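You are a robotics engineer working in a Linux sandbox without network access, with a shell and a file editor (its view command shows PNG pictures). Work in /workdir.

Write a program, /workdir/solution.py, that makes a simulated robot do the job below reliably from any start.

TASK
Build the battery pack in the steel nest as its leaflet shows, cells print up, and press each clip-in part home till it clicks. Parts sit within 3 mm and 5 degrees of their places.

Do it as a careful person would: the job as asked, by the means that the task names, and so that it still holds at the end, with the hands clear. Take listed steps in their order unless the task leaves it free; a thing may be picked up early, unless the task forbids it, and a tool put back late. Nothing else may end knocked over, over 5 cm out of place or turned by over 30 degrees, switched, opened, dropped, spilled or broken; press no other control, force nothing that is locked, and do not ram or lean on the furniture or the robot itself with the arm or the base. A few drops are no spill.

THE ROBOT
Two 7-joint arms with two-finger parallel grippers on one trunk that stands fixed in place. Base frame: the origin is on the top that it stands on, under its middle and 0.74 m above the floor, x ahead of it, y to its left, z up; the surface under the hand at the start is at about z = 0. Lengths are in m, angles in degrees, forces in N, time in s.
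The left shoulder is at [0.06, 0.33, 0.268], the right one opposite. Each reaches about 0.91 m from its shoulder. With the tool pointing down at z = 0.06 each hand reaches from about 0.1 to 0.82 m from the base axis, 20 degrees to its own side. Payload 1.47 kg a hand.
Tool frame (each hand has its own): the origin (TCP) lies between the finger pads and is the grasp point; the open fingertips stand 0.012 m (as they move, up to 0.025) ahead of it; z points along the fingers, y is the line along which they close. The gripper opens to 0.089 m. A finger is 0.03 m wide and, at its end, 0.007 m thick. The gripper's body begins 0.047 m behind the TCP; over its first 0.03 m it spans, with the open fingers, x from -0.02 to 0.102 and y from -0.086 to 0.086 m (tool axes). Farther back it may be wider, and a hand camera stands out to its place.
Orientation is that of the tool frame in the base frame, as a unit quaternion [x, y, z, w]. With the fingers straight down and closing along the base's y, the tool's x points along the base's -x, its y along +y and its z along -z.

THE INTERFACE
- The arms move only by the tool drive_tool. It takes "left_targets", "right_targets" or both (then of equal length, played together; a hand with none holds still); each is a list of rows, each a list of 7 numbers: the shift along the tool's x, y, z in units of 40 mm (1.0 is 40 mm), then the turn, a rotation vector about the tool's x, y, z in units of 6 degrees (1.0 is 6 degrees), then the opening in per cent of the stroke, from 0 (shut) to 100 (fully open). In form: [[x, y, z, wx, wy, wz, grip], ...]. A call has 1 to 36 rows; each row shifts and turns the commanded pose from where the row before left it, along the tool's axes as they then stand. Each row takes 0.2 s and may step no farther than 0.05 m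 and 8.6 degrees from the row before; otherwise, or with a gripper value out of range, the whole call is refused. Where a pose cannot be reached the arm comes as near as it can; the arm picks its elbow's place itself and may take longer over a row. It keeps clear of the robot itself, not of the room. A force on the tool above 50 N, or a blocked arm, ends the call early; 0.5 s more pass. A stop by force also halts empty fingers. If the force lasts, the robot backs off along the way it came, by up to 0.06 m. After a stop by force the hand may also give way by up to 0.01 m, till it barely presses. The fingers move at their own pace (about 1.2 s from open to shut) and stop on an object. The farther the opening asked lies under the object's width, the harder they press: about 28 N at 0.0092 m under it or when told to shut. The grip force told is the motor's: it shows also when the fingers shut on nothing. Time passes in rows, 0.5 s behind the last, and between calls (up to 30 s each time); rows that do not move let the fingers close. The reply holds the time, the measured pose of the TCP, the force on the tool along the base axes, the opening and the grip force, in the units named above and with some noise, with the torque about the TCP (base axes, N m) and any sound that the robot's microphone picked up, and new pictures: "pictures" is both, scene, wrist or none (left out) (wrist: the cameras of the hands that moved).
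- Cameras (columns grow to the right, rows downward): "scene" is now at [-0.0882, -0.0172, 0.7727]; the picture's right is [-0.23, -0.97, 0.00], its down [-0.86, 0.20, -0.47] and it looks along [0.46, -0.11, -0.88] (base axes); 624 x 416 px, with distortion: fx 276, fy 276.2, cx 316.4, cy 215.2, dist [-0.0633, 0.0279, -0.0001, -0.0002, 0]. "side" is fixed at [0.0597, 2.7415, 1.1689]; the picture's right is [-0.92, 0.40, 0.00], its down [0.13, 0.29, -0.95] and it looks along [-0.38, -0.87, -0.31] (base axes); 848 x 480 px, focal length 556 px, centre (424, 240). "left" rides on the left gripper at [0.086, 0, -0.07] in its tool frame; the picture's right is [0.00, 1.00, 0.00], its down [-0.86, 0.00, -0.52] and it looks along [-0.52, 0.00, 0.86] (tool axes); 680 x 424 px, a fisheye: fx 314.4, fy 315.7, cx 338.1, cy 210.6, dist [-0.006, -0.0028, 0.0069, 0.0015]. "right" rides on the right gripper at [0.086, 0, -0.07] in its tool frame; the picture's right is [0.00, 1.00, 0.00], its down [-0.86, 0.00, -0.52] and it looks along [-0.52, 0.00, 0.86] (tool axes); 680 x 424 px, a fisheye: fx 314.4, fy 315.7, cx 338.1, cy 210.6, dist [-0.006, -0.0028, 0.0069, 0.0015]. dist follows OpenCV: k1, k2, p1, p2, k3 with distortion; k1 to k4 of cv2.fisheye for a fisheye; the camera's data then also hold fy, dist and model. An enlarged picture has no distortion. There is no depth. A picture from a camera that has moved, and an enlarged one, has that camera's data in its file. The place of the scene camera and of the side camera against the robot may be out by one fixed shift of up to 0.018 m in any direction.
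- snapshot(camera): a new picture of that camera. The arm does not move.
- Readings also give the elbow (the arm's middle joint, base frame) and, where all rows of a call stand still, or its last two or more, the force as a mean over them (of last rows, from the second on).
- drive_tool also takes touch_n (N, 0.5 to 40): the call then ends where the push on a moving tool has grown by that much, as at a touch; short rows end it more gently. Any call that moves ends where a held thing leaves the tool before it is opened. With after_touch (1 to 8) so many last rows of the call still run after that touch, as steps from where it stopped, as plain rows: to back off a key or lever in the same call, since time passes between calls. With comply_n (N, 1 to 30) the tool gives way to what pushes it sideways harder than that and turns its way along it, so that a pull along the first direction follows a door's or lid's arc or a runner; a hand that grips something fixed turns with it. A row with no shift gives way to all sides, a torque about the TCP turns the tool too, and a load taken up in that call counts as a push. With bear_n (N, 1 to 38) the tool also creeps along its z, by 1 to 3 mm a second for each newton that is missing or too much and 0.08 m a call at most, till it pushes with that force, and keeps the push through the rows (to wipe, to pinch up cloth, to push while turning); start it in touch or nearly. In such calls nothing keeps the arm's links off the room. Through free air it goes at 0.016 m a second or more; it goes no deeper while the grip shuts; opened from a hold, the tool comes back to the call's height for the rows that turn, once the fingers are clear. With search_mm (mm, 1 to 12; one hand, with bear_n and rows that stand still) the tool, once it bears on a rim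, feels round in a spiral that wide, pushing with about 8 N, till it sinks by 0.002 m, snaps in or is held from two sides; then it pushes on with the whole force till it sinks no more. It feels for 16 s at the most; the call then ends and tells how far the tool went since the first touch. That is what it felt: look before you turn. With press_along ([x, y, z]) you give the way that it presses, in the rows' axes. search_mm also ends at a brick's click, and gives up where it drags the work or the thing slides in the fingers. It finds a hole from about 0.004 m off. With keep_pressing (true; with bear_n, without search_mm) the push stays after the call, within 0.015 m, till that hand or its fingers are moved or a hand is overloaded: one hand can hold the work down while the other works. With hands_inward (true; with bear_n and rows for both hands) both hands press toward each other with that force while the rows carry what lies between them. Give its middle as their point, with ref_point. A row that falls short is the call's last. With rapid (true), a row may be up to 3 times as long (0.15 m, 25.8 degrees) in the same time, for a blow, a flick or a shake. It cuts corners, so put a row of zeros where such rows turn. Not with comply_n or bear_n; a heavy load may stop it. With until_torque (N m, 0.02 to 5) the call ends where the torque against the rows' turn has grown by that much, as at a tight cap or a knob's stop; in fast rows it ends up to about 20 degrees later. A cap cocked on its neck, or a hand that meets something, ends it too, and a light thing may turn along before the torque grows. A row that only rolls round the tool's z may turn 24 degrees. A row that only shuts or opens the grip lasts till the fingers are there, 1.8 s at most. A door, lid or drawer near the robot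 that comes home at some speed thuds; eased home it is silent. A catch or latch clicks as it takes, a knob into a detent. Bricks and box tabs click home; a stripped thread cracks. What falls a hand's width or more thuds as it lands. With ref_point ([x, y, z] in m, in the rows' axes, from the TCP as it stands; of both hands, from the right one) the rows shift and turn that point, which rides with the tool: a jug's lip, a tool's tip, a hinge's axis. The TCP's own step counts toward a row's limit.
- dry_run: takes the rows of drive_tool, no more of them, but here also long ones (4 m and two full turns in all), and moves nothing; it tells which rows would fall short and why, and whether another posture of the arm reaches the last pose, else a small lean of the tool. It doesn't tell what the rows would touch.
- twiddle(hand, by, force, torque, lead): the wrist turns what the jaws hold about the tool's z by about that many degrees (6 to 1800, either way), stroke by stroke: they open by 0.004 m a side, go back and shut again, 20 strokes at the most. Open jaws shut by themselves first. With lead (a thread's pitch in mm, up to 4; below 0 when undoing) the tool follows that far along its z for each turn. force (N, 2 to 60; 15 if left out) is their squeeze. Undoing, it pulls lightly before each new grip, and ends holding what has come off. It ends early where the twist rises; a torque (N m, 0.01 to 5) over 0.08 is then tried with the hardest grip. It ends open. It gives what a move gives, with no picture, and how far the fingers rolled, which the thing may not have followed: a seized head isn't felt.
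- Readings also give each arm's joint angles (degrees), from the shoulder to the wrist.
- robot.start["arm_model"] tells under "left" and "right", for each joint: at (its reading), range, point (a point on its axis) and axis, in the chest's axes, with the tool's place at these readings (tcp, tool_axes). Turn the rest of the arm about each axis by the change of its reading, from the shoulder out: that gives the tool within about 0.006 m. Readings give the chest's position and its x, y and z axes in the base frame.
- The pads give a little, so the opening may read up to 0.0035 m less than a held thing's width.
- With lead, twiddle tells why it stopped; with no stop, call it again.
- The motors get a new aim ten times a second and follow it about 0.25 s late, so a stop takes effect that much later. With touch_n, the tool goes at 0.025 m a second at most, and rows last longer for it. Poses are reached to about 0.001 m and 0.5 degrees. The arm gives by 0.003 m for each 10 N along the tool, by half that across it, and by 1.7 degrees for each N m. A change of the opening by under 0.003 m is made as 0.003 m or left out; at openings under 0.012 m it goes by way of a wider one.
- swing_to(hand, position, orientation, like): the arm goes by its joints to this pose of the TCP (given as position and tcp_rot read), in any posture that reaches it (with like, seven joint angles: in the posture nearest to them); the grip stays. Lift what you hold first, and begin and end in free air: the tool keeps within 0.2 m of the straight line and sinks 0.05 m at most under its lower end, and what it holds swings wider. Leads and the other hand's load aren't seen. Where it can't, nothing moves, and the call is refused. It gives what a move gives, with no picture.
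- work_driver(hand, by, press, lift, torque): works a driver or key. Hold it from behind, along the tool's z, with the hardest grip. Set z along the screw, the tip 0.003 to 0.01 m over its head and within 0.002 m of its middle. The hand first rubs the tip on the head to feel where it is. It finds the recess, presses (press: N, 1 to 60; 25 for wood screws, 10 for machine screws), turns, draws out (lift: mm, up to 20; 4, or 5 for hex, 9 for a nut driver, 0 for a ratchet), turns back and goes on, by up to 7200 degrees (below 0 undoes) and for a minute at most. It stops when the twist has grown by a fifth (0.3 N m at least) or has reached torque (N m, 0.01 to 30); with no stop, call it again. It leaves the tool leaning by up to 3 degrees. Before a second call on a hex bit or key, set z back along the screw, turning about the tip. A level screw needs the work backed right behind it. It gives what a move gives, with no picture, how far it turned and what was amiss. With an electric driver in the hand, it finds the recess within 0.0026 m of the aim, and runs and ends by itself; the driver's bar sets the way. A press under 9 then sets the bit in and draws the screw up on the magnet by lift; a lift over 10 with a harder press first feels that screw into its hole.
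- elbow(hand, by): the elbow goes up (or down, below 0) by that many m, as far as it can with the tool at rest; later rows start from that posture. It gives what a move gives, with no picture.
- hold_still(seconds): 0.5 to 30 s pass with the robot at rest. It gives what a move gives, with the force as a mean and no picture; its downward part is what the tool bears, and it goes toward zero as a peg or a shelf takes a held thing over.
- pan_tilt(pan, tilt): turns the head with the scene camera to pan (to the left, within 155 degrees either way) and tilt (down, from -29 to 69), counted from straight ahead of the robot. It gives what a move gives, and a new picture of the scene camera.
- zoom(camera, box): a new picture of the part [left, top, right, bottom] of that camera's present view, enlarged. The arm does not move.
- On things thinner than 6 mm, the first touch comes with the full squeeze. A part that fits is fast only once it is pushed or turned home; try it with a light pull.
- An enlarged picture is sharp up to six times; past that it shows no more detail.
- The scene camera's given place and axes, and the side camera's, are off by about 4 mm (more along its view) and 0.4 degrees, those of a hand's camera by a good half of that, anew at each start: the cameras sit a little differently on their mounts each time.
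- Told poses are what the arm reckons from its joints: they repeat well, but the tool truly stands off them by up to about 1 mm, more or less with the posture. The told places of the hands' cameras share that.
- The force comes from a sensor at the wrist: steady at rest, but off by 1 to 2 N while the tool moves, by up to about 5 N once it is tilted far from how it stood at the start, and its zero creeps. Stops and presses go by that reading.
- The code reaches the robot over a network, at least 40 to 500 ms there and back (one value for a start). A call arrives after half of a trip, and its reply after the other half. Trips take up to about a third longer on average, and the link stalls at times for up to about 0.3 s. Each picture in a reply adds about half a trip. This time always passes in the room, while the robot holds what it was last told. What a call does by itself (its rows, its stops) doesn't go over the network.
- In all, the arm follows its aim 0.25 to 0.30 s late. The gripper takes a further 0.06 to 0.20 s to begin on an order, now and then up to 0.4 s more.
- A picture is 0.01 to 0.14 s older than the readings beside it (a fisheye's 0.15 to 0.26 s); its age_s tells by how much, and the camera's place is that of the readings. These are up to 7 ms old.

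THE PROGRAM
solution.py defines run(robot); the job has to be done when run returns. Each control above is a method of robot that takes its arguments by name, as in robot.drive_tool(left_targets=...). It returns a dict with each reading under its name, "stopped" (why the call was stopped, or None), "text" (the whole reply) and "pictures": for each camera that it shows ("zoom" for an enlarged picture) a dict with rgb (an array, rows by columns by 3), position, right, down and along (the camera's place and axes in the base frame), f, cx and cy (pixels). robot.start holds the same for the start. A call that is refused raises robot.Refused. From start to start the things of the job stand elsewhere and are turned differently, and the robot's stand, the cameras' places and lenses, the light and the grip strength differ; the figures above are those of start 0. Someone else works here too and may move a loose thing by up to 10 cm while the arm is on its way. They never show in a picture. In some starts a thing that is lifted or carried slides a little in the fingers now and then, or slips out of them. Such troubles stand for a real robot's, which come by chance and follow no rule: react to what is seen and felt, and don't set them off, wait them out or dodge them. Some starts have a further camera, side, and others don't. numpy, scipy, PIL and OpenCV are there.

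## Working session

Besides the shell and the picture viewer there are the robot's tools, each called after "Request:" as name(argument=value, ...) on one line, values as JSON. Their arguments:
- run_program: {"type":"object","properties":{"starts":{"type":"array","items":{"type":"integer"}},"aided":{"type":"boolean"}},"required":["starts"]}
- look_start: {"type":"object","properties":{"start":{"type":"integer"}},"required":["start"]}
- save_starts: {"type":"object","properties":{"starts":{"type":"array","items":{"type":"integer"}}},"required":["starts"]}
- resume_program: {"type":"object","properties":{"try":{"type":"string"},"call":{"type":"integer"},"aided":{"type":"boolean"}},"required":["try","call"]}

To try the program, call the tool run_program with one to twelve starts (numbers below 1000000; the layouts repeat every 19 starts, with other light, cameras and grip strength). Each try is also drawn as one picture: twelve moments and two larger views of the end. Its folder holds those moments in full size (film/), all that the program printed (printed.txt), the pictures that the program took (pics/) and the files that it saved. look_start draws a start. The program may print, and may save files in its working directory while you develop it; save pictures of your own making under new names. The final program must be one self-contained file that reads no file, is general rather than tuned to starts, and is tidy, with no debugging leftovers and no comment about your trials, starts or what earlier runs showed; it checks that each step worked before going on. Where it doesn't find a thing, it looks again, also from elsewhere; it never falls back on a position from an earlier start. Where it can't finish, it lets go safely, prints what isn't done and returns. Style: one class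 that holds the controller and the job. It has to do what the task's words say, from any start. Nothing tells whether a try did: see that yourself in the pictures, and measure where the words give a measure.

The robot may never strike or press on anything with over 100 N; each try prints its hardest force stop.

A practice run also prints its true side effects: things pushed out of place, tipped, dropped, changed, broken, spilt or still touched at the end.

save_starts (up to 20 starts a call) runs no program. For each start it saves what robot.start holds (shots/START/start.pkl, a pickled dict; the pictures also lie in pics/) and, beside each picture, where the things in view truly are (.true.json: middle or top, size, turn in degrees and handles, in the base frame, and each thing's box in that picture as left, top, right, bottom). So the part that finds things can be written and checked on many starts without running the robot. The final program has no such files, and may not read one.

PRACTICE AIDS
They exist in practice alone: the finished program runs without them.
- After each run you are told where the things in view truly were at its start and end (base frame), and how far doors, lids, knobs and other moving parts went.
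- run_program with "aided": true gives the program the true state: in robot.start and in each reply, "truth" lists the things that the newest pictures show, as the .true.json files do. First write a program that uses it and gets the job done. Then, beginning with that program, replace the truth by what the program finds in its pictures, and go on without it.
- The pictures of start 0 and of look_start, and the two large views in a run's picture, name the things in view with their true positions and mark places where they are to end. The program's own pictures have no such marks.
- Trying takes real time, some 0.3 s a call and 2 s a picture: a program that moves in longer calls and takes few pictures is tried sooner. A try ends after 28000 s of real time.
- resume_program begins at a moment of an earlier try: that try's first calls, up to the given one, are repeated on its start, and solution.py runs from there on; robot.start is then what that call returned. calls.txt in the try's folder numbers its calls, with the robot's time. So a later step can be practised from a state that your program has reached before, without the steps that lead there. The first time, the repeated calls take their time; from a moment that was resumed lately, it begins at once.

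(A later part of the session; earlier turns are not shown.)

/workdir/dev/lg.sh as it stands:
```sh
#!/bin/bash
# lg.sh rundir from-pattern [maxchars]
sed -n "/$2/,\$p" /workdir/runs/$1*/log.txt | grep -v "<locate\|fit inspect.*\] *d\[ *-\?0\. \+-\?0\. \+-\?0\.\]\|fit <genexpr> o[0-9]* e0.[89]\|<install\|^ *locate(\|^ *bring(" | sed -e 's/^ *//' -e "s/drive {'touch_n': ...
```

```bash
cd /workdir/dev; ./lg.sh 022_start58 "^install(fuse" 9000
```

```text
install(fuse) @683 t1466
identify o100 e0.81 c0.97 ev0.74 st4 [219.4 83.4 4.2]r[95.8 -48.2 95.8] mk-0.0
best_plan(fuse) -> right rough cost13.0 w19.0 lean0/0 tip[-1.5 0. 9.2]
pick(fuse) @691 t1482
#692 drive {} p[346. -314.7 105.3] F[-0.7 -0.3 -0.3] gap26.1 g0 
fit pick o101 e0.89 c0.33 ev0.82 st0 [218.9 83.6 2.7]r[95.7 -47.4 95.7] d[0.2 0.6 0.2]
#699 t2.5 p[347.1 -304.1 33.] F[-0.5 -0.3 0.1] gap26.1 g0 TOUCH 
feel(right) -> 2.73
#701 drive {} p[345.7 -304.1 33.3] F[-0.3 -0.4 0.] gap18.3 g18 
<measure_load -> True [0. -9.2 22.5]r[-69.3 69.3 69.3]
<measure_load -> True [0. -9.2 22.5]r[-69.3 69.3 69.3]
#707 t4 p[388.8 -139.2 33.4] F[-0.6 -0.3 0.2] gap18.3 g18 TOUCH 
feel(right) -> 1.80
identify o102 e0.88 c0.99 ev0.81 st3 [50. 118.2 2.9]r[-123.9 -7.3 -123.5] mk-0.0
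best_plan(fuse) -> right holder cost9.3 w19.0 lean60/30 tip[11.5 0. 9.2]
pick(fuse) @718 t1530
#719 drive {} p[388.5 -150.3 106.4] F[-0.5 -0.4 -0.2] gap26.1 g0 
fit pick o103 e0.83 c1.00 ev0.69 st1 [49.7 118.6 3.2]r[-123.9 -7.4 -123.6] d[0.4 0.3 0.8]
#727 t2.5 p[391.9 -158.8 33.5] F[-0.2 -0.5 0.2] gap26.1 g0 TOUCH 
feel(right) -> 1.72
#729 drive {} p[391.6 -158.9 33.4] F[-0.3 -0.4 0.1] gap18.8 g16 
<measure_load -> True [-5.6 -0. 37.1]r[172.6 -0.2 -49.8]
fit sight o105 e0.88 c1.00 ev1.16 st0 [250.1 25.5 0.9]r[-0. -0. 0.1] d[0.5 -0.1 0.9]
<measure_load -> True [-5.3 0. 36.7]r[173. -0.4 -49.1]
#742 t11 p[295.6 -305.8 37.4] F[-0.4 0. 0.5] gap18.8 g16 TOUCH 
feel(right) -> 1.38
identify o107 e0.85 c1.00 ev0.48 st0 [249.6 25.5 0.9]r[-3.4 -0. -180.] mk-0.0
best_plan(fuse) -> right SEAT cost3.1 w19.0 lean10/10 tip[11.2 0. 14.8]
pick(fuse) @753 t1606
#754 drive {} p[326.3 -351.8 107.] F[-0.4 -0.1 -0.2] gap25.5 g0 
fit pick o108 e0.74 c0.99 ev0.38 st2 [249.7 25.3 1.5]r[-0.7 0. -179.9] d[-0.1 0.2 0.6]
#762 t2.5 p[295.3 -322.2 46.4] F[-0.3 -0.2 -0.2] gap25.5 g0 
#764 drive {} p[295.7 -322.3 47.3] F[-0.5 -0.5 -0.2] gap18.8 g16 
<measure_load -> True [-15. 0. 38.1]r[179.4 0.3 12.]
fit sight o110 e0.83 c0.77 ev2.02 st1 [-0.6 0.7 15.8]r[-0. 0.1 -0.3] d[0.7 0.6 0.8]
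<measure_load -> True [-14.9 0.1 38.1]r[179.4 0.3 11.8]
#776 t11 p[270. -105.9 81.2] F[0.2 0.4 -0.2] gap19.1 g17 TOUCH 
feel(right) -> 4.53
inspect(fuse) @778 t1662
fit inspect o113 e0.54 c0.72 ev0.24 st10 [41. 1.1 31.3]r[-1.5 -8.8 -0.6] d[1.1 -2. 1.7]
<inspect -> None [2. 1.2 1.7]r[-1.1 -8.8 -0.6] off2.4,2.2
press(fuse) @787 t1673
#791 t3.0 p[269.9 -109.3 85.8] F[-0.8 0.2 0.4] gap0.0 g22 TOUCH 
feel(right) -> 8.28
#792 drive {} p[270.2 -109.2 85.6] F[-2.1 0.9 4.2] gap0.0 g22 
#793 drive {} p[270.5 -107.5 85.1] F[-1.8 0.9 6.9] gap0.0 g22 
#794 drive {} p[270.6 -107.9 85.] F[-1.5 2.3 9.1] gap0.0 g22 
#795 drive {} p[270.7 -107.8 84.8] F[-1.2 3. 12.5] gap0.0 g22 
#796 drive {} p[270.6 -107.6 83.8] F[-0.3 3.7 14.] gap0.0 g21 
#797 drive {} p[270.7 -107.4 83.4] F[-1.3 3.8 17.6] gap0.0 g22 
#798 drive {} p[270.7 -106.6 82.8] F[-3.6 5.3 21.9] gap0.0 g22 
#799 drive {} p[270.5 -106.6 82.7] F[-1.4 7.1 22.6] gap0.0 g22 
#800 drive {} p[270.6 -106.3 82.4] F[-2.6 6.3 26.7] gap0.0 g21 
#801 drive {} p[270.8 -106.3 82.] F[-3.3 8.8 30.] gap0.0 g22 
#802 drive {} p[270.7 -105.9 81.5] F[-3.2 9.7 33.5] gap0.0 g22 
#803 drive {} p[270.7 -105.7 81.3] F[-3.2 9.7 37.3] gap0.0 g22 
#804 drive {} p[270.6 -105.8 81.2] F[-3.3 10. 41.3] gap0.0 g22 
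#805 drive {} p[270.5 -105.8 81.2] F[-2.5 11.2 42.3] gap0.0 g22 
#806 drive {} p[270.5 -105.8 81.1] F[-3.3 10.8 44.7] gap0.0 g22 
#807 drive {} p[270.4 -105.8 81.] F[-2.6 12.2 46.] gap0.0 g22 
inspect(fuse) @809 t1738
fit inspect o115 e0.47 c0.52 ev0.16 st2 [38.4 1.7 29.4]r[0. 2. 0.1] d[1.7 0.6 -0.2]
<inspect -> None LOST
spot(fuse) -> False [30.5 1.9 61.9]r[179.4 0.7 8.]
identify o116 e0.41 c0.61 ev0.11 st3 [33.7 1.4 31.1]r[18.4 3.9 178.] mk-0.0
identify o117 e0.73 c0.92 ev0.44 st2 [40.5 1. 35.]r[39.2 1.5 -175.4] mk-0.0
best_plan(fuse) -> right SEAT cost4.3 w19.0 lean5/30 tip[12.7 0. 19.1]
pick(fuse) @835 t1779
#836 drive {} p[265.3 -121.1 155.6] F[-0.7 -0.2 -0.4] gap26.1 g0 
fit pick o118 e0.90 c1.00 ev0.41 st2 [40.8 1.3 34.7]r[-39.3 -1.2 175.4] d[0.2 -0.3 -1.7]
#843 t2.5 p[270.7 -102.3 80.] F[-0.8 -0.2 0.9] gap26.1 g0 TOUCH 
feel(right) -> 5.38
#845 drive {} p[270.2 -103.3 81.] F[-0.9 -0.2 -0.2] gap18.8 g18 
fit <genexpr> o119 e0.27 c0.00 ev-0.04 st1 [40.1 0.4 70.]r[-34.1 -1. 176.4] d[0.1 0.8 -0.]
<measure_load -> False [20.6 0. 34.3]r[-0. -150. -0.]
put_away() @848 t1803
fit sight o120 e0.87 c1.00 ev1.24 st0 [250.6 25.4 0.9]r[-0. -0. 0.] d[0.4 -0.6 0.9]
<measure_load -> True [20.3 -0.1 38.2]r[-0.2 -149.9 -0.2]
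fit sight o122 e0.87 c1.00 ev1.23 st0 [250.8 25.7 0.8]r[-0. -0. 0.2] d[0.7 -0.8 0.8]
<measure_load -> True [20.3 -0.1 38.3]r[-0.3 -149.8 -0.2]
#864 t11 p[295.8 -329.1 51.2] F[-2.8 -1.5 7.4] gap18.8 g18 
identify o124 e0.84 c1.00 ev0.48 st0 [250.2 26. 0.6]r[-0. 0.7 0.5] mk-0.0
best_plan(fuse) -> right SEAT cost3.1 w19.0 lean10/10 tip[-11.2 0. 14.8]
pick(fuse) @875 t1858
#876 drive {} p[327. -352.6 104.6] F[-0.7 -0.4 -0.1] gap26.1 g0 
fit pick o125 e0.91 c0.99 ev0.53 st0 [250.4 26.2 0.9]r[-0. 0.1 0.3] d[0.2 -0. 0.4]
#884 t2.5 p[296.2 -322.1 47.] F[-0.8 -0.7 0.] gap26.1 g0 
#886 drive {} p[296.1 -322.4 46.] F[-0.7 -0.4 -0.2] gap18.8 g16 
<measure_load -> True [-14.7 -0.1 36.7]r[0.4 171.7 -0.7]
fit sight o127 e0.21 c0.09 ev-0.34 st1 [-1.8 0.6 14.4]r[-0. -0.1 -0.3] d[0.6 1.8 -0.6]
fit sight o128 e0.16 c0.10 ev-0.73 st1 [-2.1 -1.7 14.]r[0. -0. -0.7] d[-1.7 2.1 -1.]
fit sight o129 e0.18 c0.10 ev-0.59 st0 [-2.3 1. 14.7]r[-0. -0. -0.1] d[1. 2.3 -0.3]
<sight -> None
<bring -> False
put_away() @901 t1902
fit sight o130 e0.87 c0.95 ev1.50 st0 [250.6 25.8 0.5]r[-0.1 0. -0.1] d[0.8 -0.6 0.5]
<measure_load -> True [-15.5 0.1 37.5]r[0.6 172.4 -0.8]
#910 t11 p[296.6 -319.3 51.7] F[-0.6 -0.2 0.] gap18.8 g16 TOUCH 
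feel(right) -> 5.28
identify o132 e0.83 c0.99 ev0.73 st3 [248.5 26.8 9.2]r[147.2 0.4 -103.4] mk-0.0
best_plan(fuse) -> right rough cost15.5 w20.0 lean40/40 tip[-3.6 -0. 0.9]
pick(fuse) @921 t1941
#922 drive {} p[326.9 -352. 110.3] F[-0.8 -0.6 -0.4] gap26.4 g0 
fit pick o133 e0.83 c1.00 ev0.61 st1 [249.1 26.8 9.6]r[147. 0.6 -103.] d[0. -0.6 1.]
#929 t3.0 p[296.2 -311.1 52.1] F[-0.7 -0.8 0.9] gap26.4 g0 TOUCH 
feel(right) -> 8.95
<pick -> False
identify o134 e0.85 c0.99 ev0.71 st0 [248.7 27. 9.2]r[147.4 0.6 -103.3] mk-0.0
best_plan(fuse) -> right rough cost15.9 w20.0 lean40/40 tip[-3.5 -0. 0.9]
pick(fuse) @939 t1976
#940 drive {} p[327.6 -342.2 101.1] F[-0.7 -0.3 -0.3] gap26.7 g0 
fit pick o135 e0.81 c0.98 ev0.72 st0 [249.2 26.9 8.5]r[147.2 0.7 -103.2] d[-0.1 -0.4 -0.2]
#947 t2.5 p[296.4 -311.6 36.7] F[-0.5 0.1 0.] gap26.7 g0 TOUCH 
feel(right) -> 2.96
#949 drive {} p[296.3 -311.4 37.6] F[-0.7 -0.3 0.] gap19.1 g18 
<measure_load -> True [-0.3 0. 27.7]r[0.2 -110. -0.1]
<measure_load -> True [-0.3 0. 27.7]r[0.2 -110. -0.1]
#956 t4 p[205.3 56.1 37.8] F[-0.7 -0.8 0.3] gap19.1 g18 TOUCH 
feel(right) -> 1.09
identify o136 e0.80 c0.97 ev0.78 st3 [-151.6 -55.6 3.3]r[111.3 -29.6 109.8] mk-0.0
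best_plan(fuse) -> right holder cost9.6 w19.0 lean55/35 tip[10.8 0. 7.1]
pick(fuse) @967 t2035
#968 drive {} p[187.9 32.8 101.9] F[-0.6 -0.6 -0.4] gap26.1 g0 
fit pick o137 e0.85 c1.00 ev0.74 st1 [-152. -55.1 3.2]r[110.6 -29.5 110.4] d[0.5 0.3 0.8]
#975 t2.5 p[201. 48.6 34.5] F[-0.2 -0.5 -0.1] gap26.1 g0 TOUCH 
feel(right) -> 1.74
#977 drive {} p[201.3 48.3 34.8] F[-0.8 -0.3 0.4] gap18.8 g18 
<measure_load -> True [-3.9 0. 35.7]r[170.8 0. -56.7]
fit sight o139 e0.90 c1.00 ev1.23 st0 [251.1 25.7 0.8]r[0. -0. -0.] d[0.7 -1.1 0.8]
<measure_load -> True [-5. 0. 36.5]r[-171.2 -0. 55.2]
#990 t11 p[296.6 -303.8 40.5] F[-1.1 -1.2 2.5] gap18.8 g18 TOUCH 
feel(right) -> 6.37
identify o141 e0.83 c1.00 ev0.47 st2 [250.5 25.5 0.7]r[3.1 -0.2 -179.4] mk-0.0
best_plan(fuse) -> right SEAT cost3.6 w19.0 lean10/10 tip[-11.2 0. 14.8]
pick(fuse) @1001 t2100
#1002 drive {} p[328. -351.5 111.2] F[-0.7 -0.4 -0.6] gap26.1 g0 
fit pick o142 e0.64 c0.99 ev0.30 st2 [250.4 25.4 0.9]r[0.6 -0. -179.7] d[-0.1 -0.2 0.2]
#1009 t2.5 p[295.6 -336.5 46.1] F[-0.4 -0.1 -0.4] gap26.1 g0 
#1011 drive {} p[295.7 -336.4 46.2] F[-0.5 -0.1 -0.4] gap18.8 g16 
<measure_load -> True [-13.3 0. 37.2]r[0. 172.4 0.]
fit sight o144 e0.20 c0.08 ev-0.37 st1 [-1.7 0.5 14.3]r[-0. -0.1 -0.2] d[0.5 1.7 -0.7]
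fit sight o145 e0.19 c0.11 ev-0.60 st1 [-2.4 1.2 13.8]r[-0. -0. -0.4] d[1.2 2.4 -1.2]
fit sight o146 e0.16 c0.11 ev-0.71 st0 [-1.8 -1.3 14.9]r[-0. -0. -0.6] d[-1.3 1.8 -0.1]
<sight -> None
<bring -> False
put_away() @1027 t2145
fit sight o147 e0.88 c0.95 ev1.52 st0 [250.4 25.9 0.8]r[-0.1 0. 0.] d[0.9 -0.4 0.8]
<measure_load -> True [-12.9 -0. 36.7]r[0.5 171.7 -0.8]
#1036 t11 p[296.4 -322.9 46.] F[-2.4 -0.4 3.5] gap18.8 g16 
identify o149 e0.77 c0.97 ev0.39 st0 [250.7 26. 0.8]r[0.3 -0.5 -0.3] mk-0.0
best_plan(fuse) -> right SEAT cost4.1 w19.0 lean25/25 tip[-14.3 0. 16.3]
pick(fuse) @1048 t2188
#1049 drive {} p[312.2 -295.7 105.8] F[-0.9 -0.1 -0.3] gap26.1 g0 
fit pick o150 e0.93 c0.99 ev0.52 st0 [250.4 26.2 0.9]r[-0. 0.1 -0.3] d[0.2 0.3 0.1]
#1056 t2.5 p[295.6 -325.6 46.2] F[-0.7 
```

```bash
cd /workdir/dev; grep -n "^install" ../runs/022_start62/log.txt; tail -n 60 ../runs/022_start62/log.txt | cut -c1-220; echo ------; tail -n 30 ../runs/022_start65/log.txt | cut -c1-220
```

```text
22:install(chassis) @52 t220
45:install(protection board) @93 t305
80:install(cell) @154 t448
103:install(spacer pad) @195 t527
138:install(cell) @257 t651
  #473 dry: "row 1: the arm would meet the robot's body; short by 0.003 m and 3.0 d"
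  #476 dry: "row 1: the arm would meet the robot's body; short by 0.023 m and 18.0 "
  #477 dry: "row 1: the arm would meet the robot's body; short by 0.089 m and 98.0 "
  #479 dry: "row 1: the arm would meet the robot's body; short by 0.032 m and 35.0 "
  best_plan(cell) -> right rough cost10.8 w36.0 lean40/40 tip[-21.4  -0.   10.9]
  pick(cell) @481 t1029
    #482 dry: "row 30: the arm would meet the robot's body; short by 0.026 m and 0.0 "
    #483 dry: "row 2: the arm would meet the robot's body; short by 0.028 m and 0.0 d"
    travel(right) -> False
  <pick -> False
  locate(cell) @483 t1032
    identify o049 e0.89 c0.91 ev0.84 st9 [ 150.7 -182.    -7.2]r[ -0.2  -0.2 -81.6] mk1.0
  <locate -> True [ 150.7 -182.    -8. ]r[ -0.    0.  -81.6]
  #494 dry: "row 1: the arm would meet the robot's body; short by 0.018 m and 5.0 d"
  #495 dry: "row 1: the arm would meet the robot's body; short by 0.008 m and 11.0 "
  #498 dry: "row 1: the arm would meet the robot's body; short by 0.014 m and 5.0 d"
  #499 dry: 'row 1: joint 2, 7 at its end (1 is at the shoulder); short by 0.034 m '
  best_plan(cell) -> right rough cost11.7 w55.0 lean20/20 tip[-19.    5.1   6.1]
  pick(cell) @501 t1065
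    #502 dry: "row 27: the arm would meet the robot's body; short by 0.049 m and 0.0 "
    #503 dry: "row 1: the arm would meet the robot's body; short by 0.011 m and 13.0 "
    travel(right) -> False
  <pick -> False
  locate(cell) @503 t1068
    identify o050 e0.89 c0.90 ev0.90 st1 [ 150.2 -182.5   -7.8]r[ -0.3  -0.3 -81.4] mk1.0
  <locate -> True [ 150.2 -182.5   -8. ]r[  0.   -0.  -81.4]
  #514 dry: "row 1: the arm would meet the robot's body; short by 0.018 m and 5.0 d"
  #515 dry: "row 1: the arm would meet the robot's body; short by 0.016 m and 5.0 d"
  #516 dry: "row 1: the arm would meet the robot's body; short by 0.009 m and 11.0 "
  #519 dry: "row 1: the arm would meet the robot's body; short by 0.014 m and 5.0 d"
  #520 dry: 'row 1: joint 2, 7 at its end (1 is at the shoulder); short by 0.033 m '
  #522 dry: "row 1: the arm would meet the robot's body; short by 0.003 m and 3.0 d"
  #524 dry: "row 1: the arm would meet the robot's body; short by 0.003 m and 4.0 d"
  best_plan(cell) -> right SEAT cost11.7 w35.9 lean60/60 tip[-7.1  0.  15.6]
  pick(cell) @526 t1107
    #527 drive {} p[   1.  -480.5   47.3] F[ 1.6 -0.7 -1.1] gap42.6 g0  
    #528 dry: "row 29: the arm would meet the robot's body; short by 0.047 m and 0.0 "
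    #529 dry: "row 1: the arm would meet the robot's body; short by 0.016 m and 19.0 "
    travel(right) -> False
  <pick -> False
  locate(cell) @529 t1112
    identify o051 e0.90 c0.90 ev0.91 st1 [ 150.2 -182.6   -7.9]r[ -0.4  -0.3 -81.4] mk1.0
  <locate -> True [ 150.2 -182.5   -8. ]r[  0.   -0.  -81.4]
  #540 dry: "row 1: the arm would meet the robot's body; short by 0.019 m and 5.0 d"
  #541 dry: "row 1: the arm would meet the robot's body; short by 0.016 m and 5.0 d"
  #542 dry: "row 1: the arm would meet the robot's body; short by 0.009 m and 11.0 "
  #543 dry: "row 1: the arm would meet the robot's body; short by 0.006 m and 7.0 d"
  #546 dry: "row 1: the arm would meet the robot's body; short by 0.015 m and 5.0 d"
  #547 dry: 'row 1: joint 2, 7 at its end (1 is at the shoulder); short by 0.034 m '
  #549 dry: "row 1: the arm would meet the robot's body; short by 0.004 m and 4.0 d"
  #551 dry: "row 1: the arm would meet the robot's body; short by 0.004 m and 4.0 d"
  best_plan(cell) -> right SEAT cost11.7 w35.9 lean60/60 tip[-7.1  0.  15.6]
  pick(cell) @553 t1150
    #554 drive {} p[   1.  -480.7   48. ] F[ 1.9 -0.4 -1.3] gap42.9 g0  
    #555 dry: "row 28: the arm would meet the robot's body; short by 0.003 m and 0.0 "
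    #556 dry: "row 1: the arm would meet the robot's body; short by 0.019 m and 24.0 "
    travel(right) -> False
  <pick -> False
<install -> False
park(right) -> True
------
  bring([.]) @122 t379
      fit sight o016 e0.82 c1.00 ev1.00 st1 [-0.7  0.1 15.9]r[ 0.  -0.1 -0.2] d[0.1 0.7 0.9]
      fit <genexpr> o017 e0.90 c0.79 ev2.04 st0 [48.4 -0.4 57.4]r[-0.1  0.   0. ] d[-0.  0. -0.]
    <measure_load -> True [ 1.4 -0.  20.3]r[179.9   0.1   0.3]
      #131 drive {'touch_n': 4} p[ 271.  -125.5   55.3] F[0.5 0.7 0.1] gap40.8 g16 TOUCH 
      feel(right) -> 1.94
  inspect(protection board) @133 t404
    fit inspect o018 e0.83 c0.98 ev0.74 st1 [0. 0. 0.]r[ 0. -0.  0.] d[ 0. -0.  0.]
    fit inspect o019 e0.85 c0.84 ev2.21 st1 [47.8  0.3 27.8]r[0.1 0.  0. ] d[0.3 0.2 1.6]
  <inspect -> None [-0.2  0.3  1.6]r[0.1 0.  0. ] off0.4,1.7
  press(protection board) @142 t417
    #146 drive {'touch_n': 3.0} p[ 270.8 -118.9   69.8] F[0.5 0.4 0.8] gap0.0 g22 TOUCH 
    feel(right) -> 4.87
    #147 drive {} p[ 271.4 -118.8   69.4] F[-0.3  1.   4.7] gap0.0 g22  
    #148 drive {} p[ 271.3 -118.4   69. ] F[-0.4 -0.2  9.1] gap0.0 g22  
    #149 drive {} p[ 271.2 -118.3   68.7] F[ 0.5 -0.3 11.3] gap0.0 g23  
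    #150 drive {} p[ 271.3 -118.3   68.5] F[-0.8 -2.4 16.6] gap0.0 g22  
    #151 drive {} p[ 271.1 -118.8   68.2] F[-2.9 -2.2 21.3] gap0.0 g22  ['heard: snap']
  inspect(protection board) @153 t448
    fit inspect o020 e0.80 c0.99 ev0.57 st1 [0. 0. 0.]r[-0. -0.  0.] d[ 0. -0.  0.]
    fit inspect o021 e0.89 c0.83 ev2.28 st0 [48.4 -0.4 26.7]r[ 0.2 -0.  -0.1] d[-0.4 -0.4  0.5]
  <inspect -> None [ 0.4 -0.4  0.5]r[ 0.2 -0.  -0.1] off0.6,0.6
<install -> True
install(cell) @162 t462
  locate(cell) @162 t462
    identify o022 e0.89 c0.95 ev0.53 st7 [ 112.  -250.5   -7.2]r[ 0.7 -0.5  4.2] mk1.0
  <locate -> True [ 111.9 -250.6   -7.7]r[0.  0.  4.2]
  best_plan(cell) -> None
<install -> False
park(right) -> True
```

View /workdir/runs/022_start58/film.png

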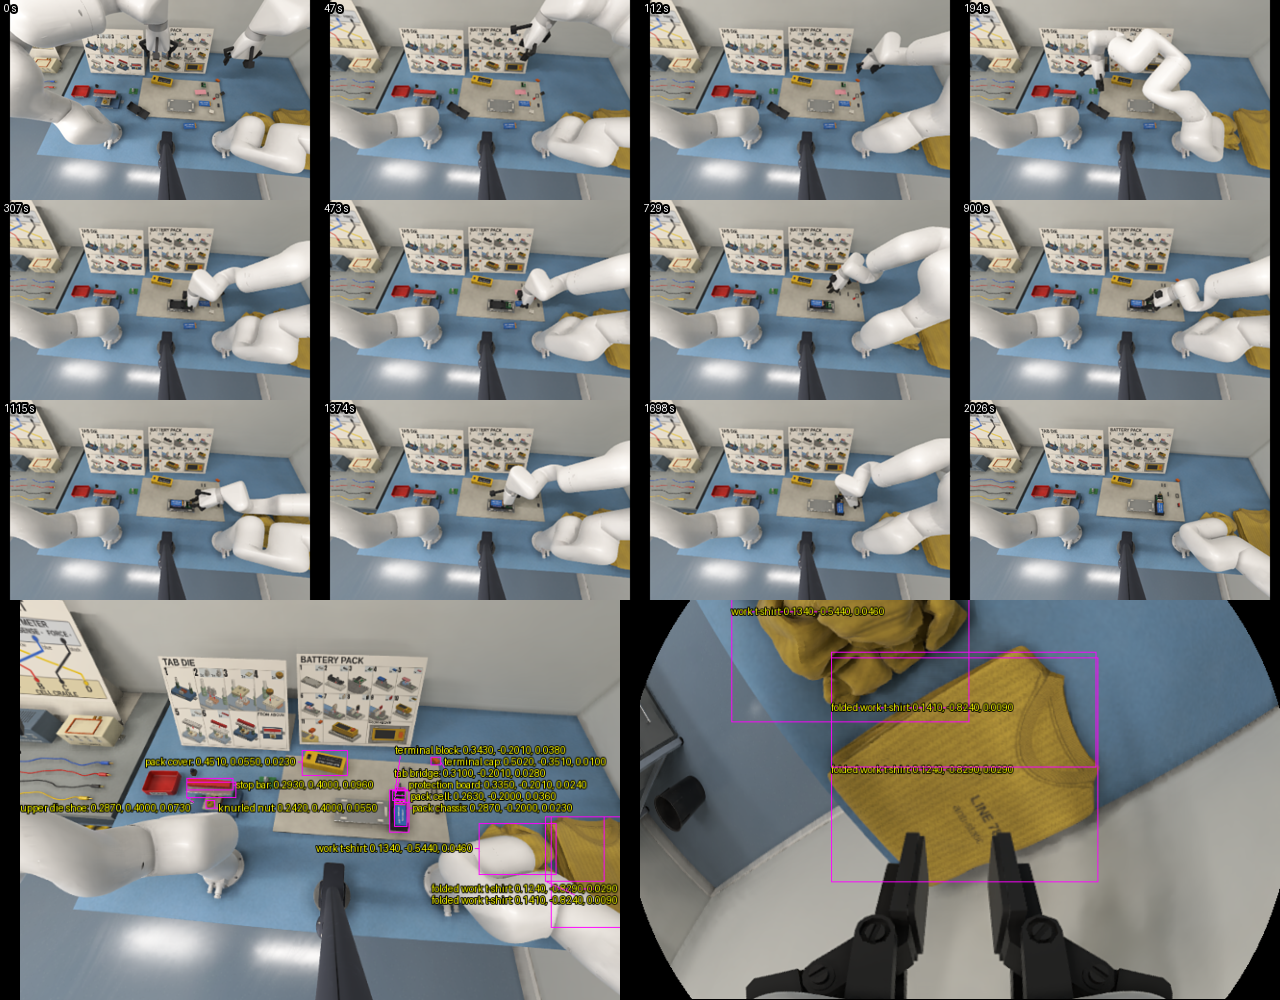

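```bash
cd /workdir/dev; cat mj.py; python mj.py 022_start58 110 111 113 115 117 118 119 120 121 127; sed -n '/#843/,/#875/p' ../runs/022_start58/log.txt | cut -c1-220 | head -30; sed -n '843,852p' ../runs/022_start58/calls.txt | cut -c1-200
```

```text
import sys,glob,cv2,numpy as np
# mj.py run n1 n2 ... -> dev/a.png
run=glob.glob(f'/workdir/runs/{sys.argv[1]}*')[0];rows=[[]];W=1500
for n in sys.argv[2:]:
    f=glob.glob(f'{run}/o{int(n):03d}_*')[0];im=cv2.imread(f);cv2.putText(im,f.split('/')[-1][:-4],(3,14),0,0.5,(0,0,255),1)
    im=np.pad(im,((0,400-im.shape[0]),(0,2),(0,0)))[:,:W]
    if sum(i.shape[1] for i in rows[-1])+im.shape[1]>W: rows.append([])
    rows[-1].append(im)
rows=[np.hstack(r) for r in rows];w=max(r.shape[1] for r in rows)
cv2.imwrite('/workdir/dev/a.png',np.vstack([np.pad(r,((0,0),(0,w-r.shape[1]),(0,0))) for r in rows]))
    #843 drive {'touch_n': 2.5} p[ 270.7 -102.3   80. ] F[-0.8 -0.2  0.9] gap26.1 g0 TOUCH 
    feel(right) -> 5.38
    #845 drive {} p[ 270.2 -103.3   81. ] F[-0.9 -0.2 -0.2] gap18.8 g18  
    fit <genexpr> o119 e0.27 c0.00 ev-0.04 st1 [40.1  0.4 70. ]r[-34.1  -1.  176.4] d[ 0.1  0.8 -0. ]
  <measure_load -> False [20.6  0.  34.3]r[  -0. -150.   -0.]
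  put_away() @848 t1803
    bring([.,.,.,.,.,.,.]) @848 t1803
        fit sight o120 e0.87 c1.00 ev1.24 st0 [250.6  25.4   0.9]r[-0. -0.  0.] d[ 0.4 -0.6  0.9]
        fit <genexpr> o121 e0.84 c0.92 ev0.66 st13 [251.5  24.7  13.2]r[-0.3 -0.1  0.1] d[-0.1 -1.8 -3.1]
      <measure_load -> True [20.3 -0.1 38.2]r[  -0.2 -149.9   -0.2]
        fit sight o122 e0.87 c1.00 ev1.23 st0 [250.8  25.7   0.8]r[-0.  -0.   0.2] d[ 0.7 -0.8  0.8]
        fit <genexpr> o123 e0.90 c0.93 ev0.73 st0 [250.1  25.6  15.6]r[0.1 0.1 0.2] d[ 0. -0. -0.]
      <measure_load -> True [20.3 -0.1 38.3]r[  -0.3 -149.8   -0.2]
        #864 drive {'touch_n': 11} p[ 295.8 -329.1   51.2] F[-2.8 -1.5  7.4] gap18.8 g18  
  locate(fuse) @866 t1842
    identify o124 e0.84 c1.00 ev0.48 st0 [250.2  26.    0.6]r[-0.   0.7  0.5] mk-0.0
  <locate -> True [250.3  26.    0.6]r[ 0.  -0.   0.5]
  best_plan(fuse) -> right SEAT cost3.1 w19.0 lean10/10 tip[-11.2   0.   14.8]
  pick(fuse) @875 t1858
    #876 drive {} p[ 327.  -352.6  104.6] F[-0.7 -0.4 -0.1] gap26.1 g0  
    fit pick o125 e0.91 c0.99 ev0.53 st0 [250.4  26.2   0.9]r[-0.   0.1  0.3] d[ 0.2 -0.   0.4]
    #884 drive {'touch_n': 2.5} p[ 296.2 -322.1   47. ] F[-0.8 -0.7  0. ] gap26.1 g0  
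    #886 drive {} p[ 296.1 -322.4   46. ] F[-0.7 -0.4 -0.2] gap18.8 g16  
    fit <genexpr> o126 e0.83 c0.98 ev0.54 st2 [250.9  25.9  33.8]r[0.6 1.7 0.6] d[-0.1 -0.9  0.2]
  <measure_load -> True [-14.7  -0.1  36.7]r[  0.4 171.7  -0.7]
  bring([.]) @889 t1884
      fit sight o127 e0.21 c0.09 ev-0.34 st1 [-1.8  0.6 14.4]r[-0.  -0.1 -0.3] d[ 0.6  1.8 -0.6]
      fit sight o128 e0.16 c0.10 ev-0.73 st1 [-2.1 -1.7 14. ]r[ 0.  -0.  -0.7] d[-1.7  2.1 -1. ]
      fit sight o129 e0.18 c0.10 ev-0.59 st0 [-2.3  1.  14.7]r[-0.  -0.  -0.1] d[ 1.   2.3 -0.3]
    <sight -> None
843 1443.2 s drive_tool
844 1444.1 s drive_tool
845 1445.4 s drive_tool
846 1447.2 s drive_tool
847 1448.4 s hold_still
848 1448.6 s zoom
849 1449.5 s dry_run
850 1457.4 s drive_tool
851 1459.7 s drive_tool
852 1460.9 s hold_still
```

View /workdir/dev/a.png

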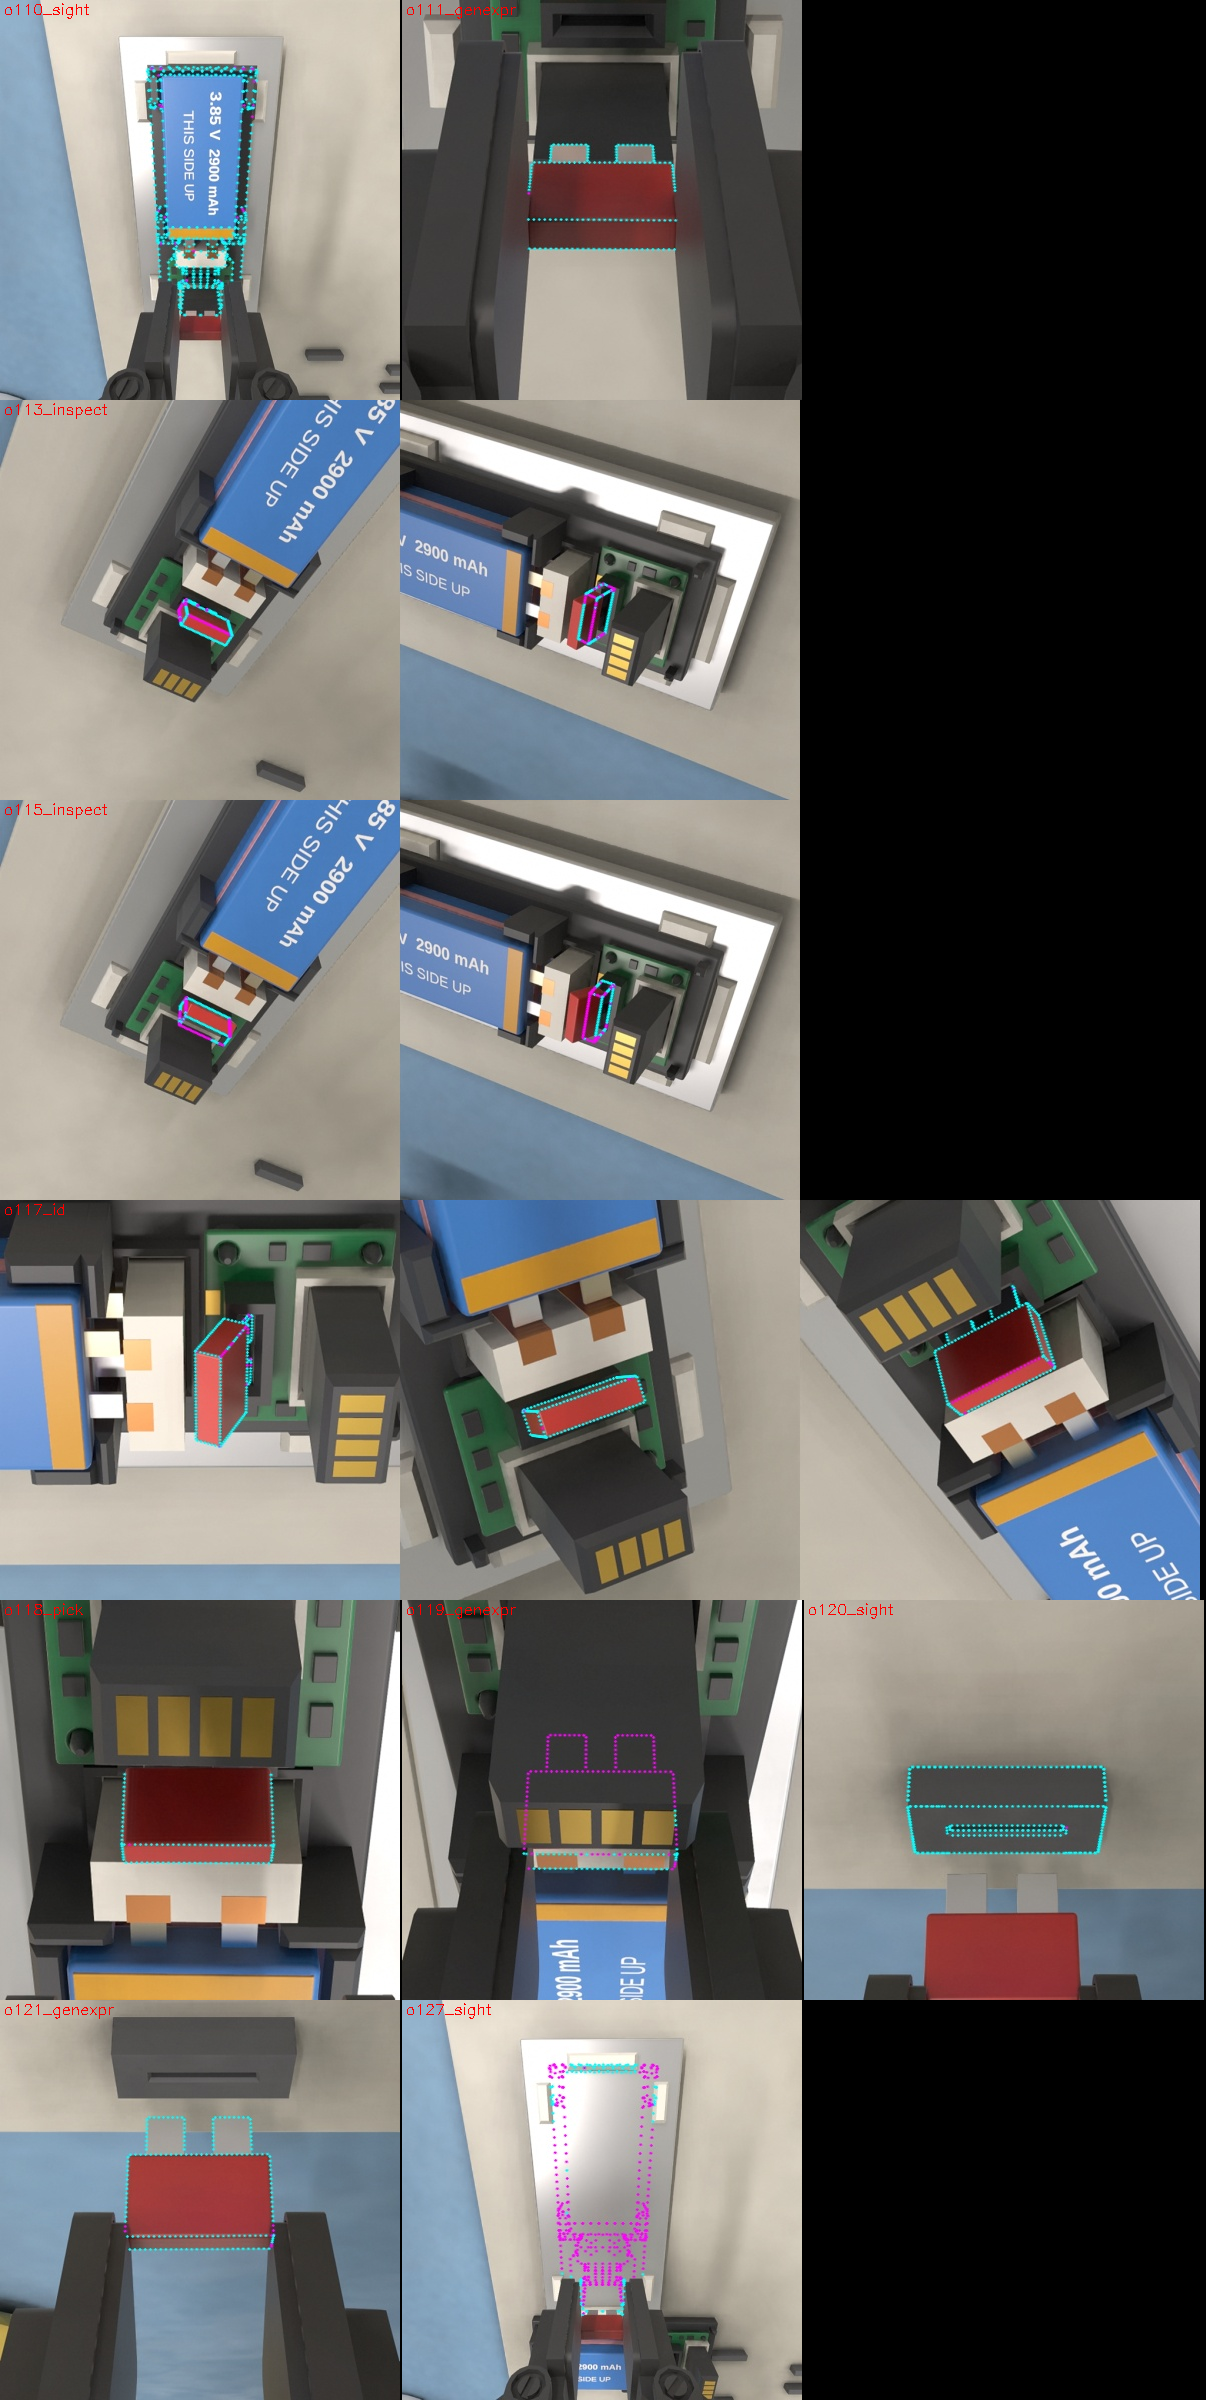

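```bash
cd /workdir/runs; for d in 022_start{57,59,63,66,69,70,72,74,75}; do echo "== $d"; sed -n '/^install(fuse/,/^install(cover/p' $d/log.txt | grep "SEAT\|touch_n': 11\|<inspect\|snap\|press(\|<measure_load\|fit sight" | sed -e 's/^ *//' -e 's/  */ /g' -e 's/\[ /[/g' | awk '/SEAT/{f=1} f' | cut -c1-130; done
```

```text
== 022_start57
best_plan(fuse) -> right SEAT cost3.1 w19.0 lean10/10 tip[-11.2 0. 14.8]
<measure_load -> True [-14.8 -0.3 36. ]r[0.9 170.1 0.6]
fit sight o079 e0.83 c0.69 ev1.87 st1 [-0.1 1.1 15.7]r[-0. 0.1 -0. ] d[1.1 0.1 0.7]
<measure_load -> True [-14.8 -0.3 36. ]r[1.2 170.2 0.5]
#553 drive {'touch_n': 11} p[271.9 -110.4 79.6] F[-0.4 -0.3 0.8] gap18.9 g16 TOUCH 
<inspect -> None [0.4 0.6 5.1]r[0.1 -1.6 -0.6] off0.8,5.2
press(fuse) @564 t1304
#572 drive {} p[270.5 -109.4 81.6] F[-1.4 -0.1 10.8] gap0.0 g22 ['heard: snap']
<inspect -> None [0.4 0.7 1.6]r[0.3 -0.7 -1.1] off0.9,1.6
== 022_start59
best_plan(fuse) -> right SEAT cost3.1 w19.0 lean10/10 tip[11.2 0. 14.8]
<measure_load -> True [-14.8 0.2 37.9]r[177.9 1.5 18.7]
fit sight o091 e0.81 c0.76 ev1.83 st1 [0.6 1.6 15.5]r[-0. 0. 0.2] d[1.6 -0.6 0.5]
<measure_load -> True [-14.4 0.3 37.5]r[177.3 1.5 19. ]
#669 drive {'touch_n': 11} p[271.2 -111.4 80.4] F[0.2 -0.1 0.7] gap19.2 g16 TOUCH 
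<inspect -> None LOST
<measure_load -> True [3.9 -0.1 36.5]r[-174.3 -0.3 -44.7]
fit sight o098 e0.74 c0.99 ev1.32 st1 [250.2 26.9 0.7]r[-0. -0. 0.2] d[1.9 -0.2 0.7]
<measure_load -> False [3.9 -0.1 36.5]r[-174.3 -0.3 -44.7]
<measure_load -> True [-7.2 -0.1 35.6]r[-0.1 -146.6 0.3]
fit sight o103 e0.88 c1.00 ev1.15 st1 [250.7 26.6 1.3]r[0. -0. 0.3] d[1.6 -0.7 1.3]
<measure_load -> True [-6.4 -0.1 34.9]r[-0.7 -147.5 0.8]
#778 drive {'touch_n': 11} p[296.2 -306.1 37.2] F[-0.6 0.2 0.7] gap18.9 g16 TOUCH 
best_plan(fuse) -> right SEAT cost3.3 w19.0 lean5/5 tip[11.6 0. 14.7]
<measure_load -> True [12. 0.3 37.6]r[1.1 -173.1 1.7]
fit sight o108 e0.81 c0.71 ev1.44 st1 [0.7 1.5 16.4]r[-0. 0. 0.2] d[1.5 -0.7 1.4]
<measure_load -> True [11.6 0.4 38.1]r[1. -172.9 2.3]
#811 drive {'touch_n': 11} p[270.6 -111.8 80.3] F[-0.9 0. 0.9] gap19.2 g16 TOUCH 
<inspect -> None [0.3 0.6 6.1]r[-0.4 2.9 0.5] off1.5,6.3
press(fuse) @822 t1692
#832 drive {} p[269.6 -109. 80.2] F[-1. 0.4 14. ] gap0.0 g22 ['heard: snap']
<inspect -> None [0.7 0.7 0.8]r[1.1 0.4 0.3] off1.0,1.0
== 022_start63
best_plan(fuse) -> right SEAT cost4.4 w19.0 lean0/0 tip[-10. 0. 14.9]
<measure_load -> True [-10. 0.1 39. ]r[0.4 -178. 0.5]
fit sight o101 e0.85 c0.74 ev1.96 st2 [0.2 1. 16.8]r[-0.1 -0.1 -0. ] d[1. -0.2 1.8]
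<measure_load -> True [-9.6 0.1 38.6]r[-0.1 -178.5 1.4]
#781 drive {'touch_n': 11} p[221.1 -159.2 79.7] F[0.2 -0.1 0.5] gap18.8 g18 TOUCH 
<inspect -> None [-0.1 0.5 4.4]r[-0.4 2.7 -0.5] off1.1,4.5
press(fuse) @792 t2872
#801 drive {} p[219.7 -159.6 80.4] F[-1.4 0. 12.8] gap0.0 g22 ['heard: snap']
<inspect -> None [0.1 0.6 0.6]r[-0.2 0.7 -0. ] off0.7,0.7
== 022_start66
best_plan(fuse) -> right SEAT cost2.8 w19.0 lean10/10 tip[11.2 0. 14.8]
<measure_load -> True [-12.4 0. 36.8]r[179.8 0.1 6.5]
fit sight o105 e0.79 c0.75 ev2.54 st1 [0.8 -0.2 15.7]r[0. 0.1 -0.6] d[-0.2 -0.8 0.7]
<measure_load -> True [-12.3 0.1 36.8]r[179.7 0.1 6.5]
#814 drive {'touch_n': 11} p[269.6 -410.1 79.3] F[-0.1 0.9 1.2] gap18.8 g16 TOUCH 
<inspect -> None [-0.1 0.6 6. ]r[0.3 -2.4 -0.4] off1.1,6.1
press(fuse) @825 t1708
#833 drive {} p[270. -409.9 81.4] F[0. 0.5 8.4] gap0.0 g22 ['heard: snap']
<inspect -> None [-0.2 0.6 1.7]r[-0.4 -0.9 -0.5] off0.9,1.8
== 022_start69
best_plan(fuse) -> right SEAT cost3.1 w19.0 lean10/10 tip[-11.2 0. 14.8]
<measure_load -> True [-12.8 -0.1 37.3]r[0.1 175.6 0.1]
fit sight o093 e0.83 c0.74 ev2.76 st1 [0.9 1. 15.9]r[0. -0.1 -0. ] d[1. -0.9 0.9]
<measure_load -> True [-12.2 -0.1 36.7]r[0.7 174.8 -0.4]
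#726 drive {'touch_n': 11} p[271.5 -110.6 80.2] F[-0.4 -1.2 0.2] gap18.7 g16 TOUCH 
<inspect -> None [0.2 0.6 5.7]r[0.1 -0.5 -0.2] off0.6,5.8
press(fuse) @737 t1728
#747 drive {} p[269.7 -109.6 80.2] F[-0.7 -0.8 13.2] gap0.0 g22 ['heard: snap']
<inspect -> None [0.2 0.4 0.6]r[0. -0.4 -0.4] off0.4,0.6
== 022_start70
best_plan(fuse) -> right SEAT cost3.1 w19.0 lean10/10 tip[-11.2 0. 14.8]
<measure_load -> True [-15.3 -0.1 37.5]r[0.5 172.4 -0. ]
fit sight o108 e0.83 c0.71 ev1.98 st2 [-0.8 1.1 16.5]r[-0.1 0.1 -0.1] d[1.1 0.8 1.5]
<measure_load -> True [-15.1 -0.1 37.3]r[0.8 172.7 -0.2]
#784 drive {'touch_n': 11} p[271. -109. 79.4] F[0.4 -0.5 0.6] gap18.9 g18 TOUCH 
<inspect -> None [0.4 0.4 4.6]r[-0.6 -0.8 -0.3] off0.6,4.7
press(fuse) @795 t1695
#804 drive {} p[269.4 -109.5 80.3] F[-0.1 -1.1 13.8] gap0.0 g22 ['heard: snap']
<inspect -> None [0.3 0.6 0.7]r[0.3 -0.4 -0.9] off0.8,0.8
== 022_start72
best_plan(fuse) -> right SEAT cost3.6 w19.0 lean15/15 tip[-11.2 0. 13.8]
<measure_load -> True [-15.3 -0.1 34.5]r[0.5 161.2 -0.6]
fit sight o103 e0.83 c0.75 ev2.07 st0 [0.4 0.2 15.3]r[-0. 0. -0.1] d[0.2 -0.4 0.3]
<measure_load -> True [-15.4 -0. 34.6]r[0.9 161.1 -0.9]
#795 drive {'touch_n': 11} p[270.7 -316.7 79.1] F[0.7 0.4 1.2] gap18.9 g16 TOUCH 
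<inspect -> None [0.7 -0.2 6.1]r[0.5 1.6 -1. ] off1.4,6.2
press(fuse) @806 t1706
#817 drive {} p[270.1 -310.6 80. ] F[0.7 1.4 19.8] gap0.0 g22 ['heard: snap']
<inspect -> None [0.7 0.4 0.5]r[-0. 0.9 -0.8] off1.2,0.6
== 022_start74
best_plan(fuse) -> right SEAT cost3.3 w19.0 lean10/10 tip[-11.2 0. 14.8]
<measure_load -> True [-13.9 -0. 37. ]r[0.3 169.9 -1.2]
fit sight o094 e0.79 c0.73 ev1.68 st1 [0.3 0.8 15.9]r[-0.1 0.1 -0.1] d[0.8 -0.3 0.9]
<measure_load -> True [-13.9 0.1 37.2]r[0.4 170.5 -1.7]
#756 drive {'touch_n': 11} p[271.4 -211.2 81. ] F[-0.4 1.2 0.4] gap18.8 g16 TOUCH 
<inspect -> None [0.4 -0.3 5.6]r[-0.3 -1.2 -0. ] off0.5,5.7
press(fuse) @767 t1891
#777 drive {} p[270. -209.9 80.3] F[-1.1 0.6 14.3] gap0.0 g21 ['heard: snap']
<inspect -> None [0.4 -0. 0.6]r[0.4 -1. -0.6] off0.5,0.7
== 022_start75
best_plan(fuse) -> right SEAT cost3.6 w19.0 lean15/15 tip[11.2 0. 13.8]
<measure_load -> True [-13.1 -0. 35.2]r[179.2 0.3 14.6]
fit sight o079 e0.83 c0.77 ev1.95 st2 [1.2 0.6 16.2]r[-0.1 0.1 -0. ] d[0.6 -1.2 1.2]
<measure_load -> True [-12.4 -0.1 34.5]r[178.8 -0.2 15.3]
#562 drive {'touch_n': 11} p[271.5 -313.9 78.9] F[-1. 0.8 1.2] gap18.7 g17 TOUCH 
<inspect -> None [0.4 0.4 6.4]r[-0.4 -0.1 -0.4] off0.7,6.5
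press(fuse) @574 t1411
#584 drive {} p[269.8 -310.5 80.3] F[-0.6 1.2 12.7] gap0.0 g22 ['heard: snap']
<inspect -> None [0.6 0.4 0.7]r[0.3 0.6 -0.6] off1.0,0.8
```

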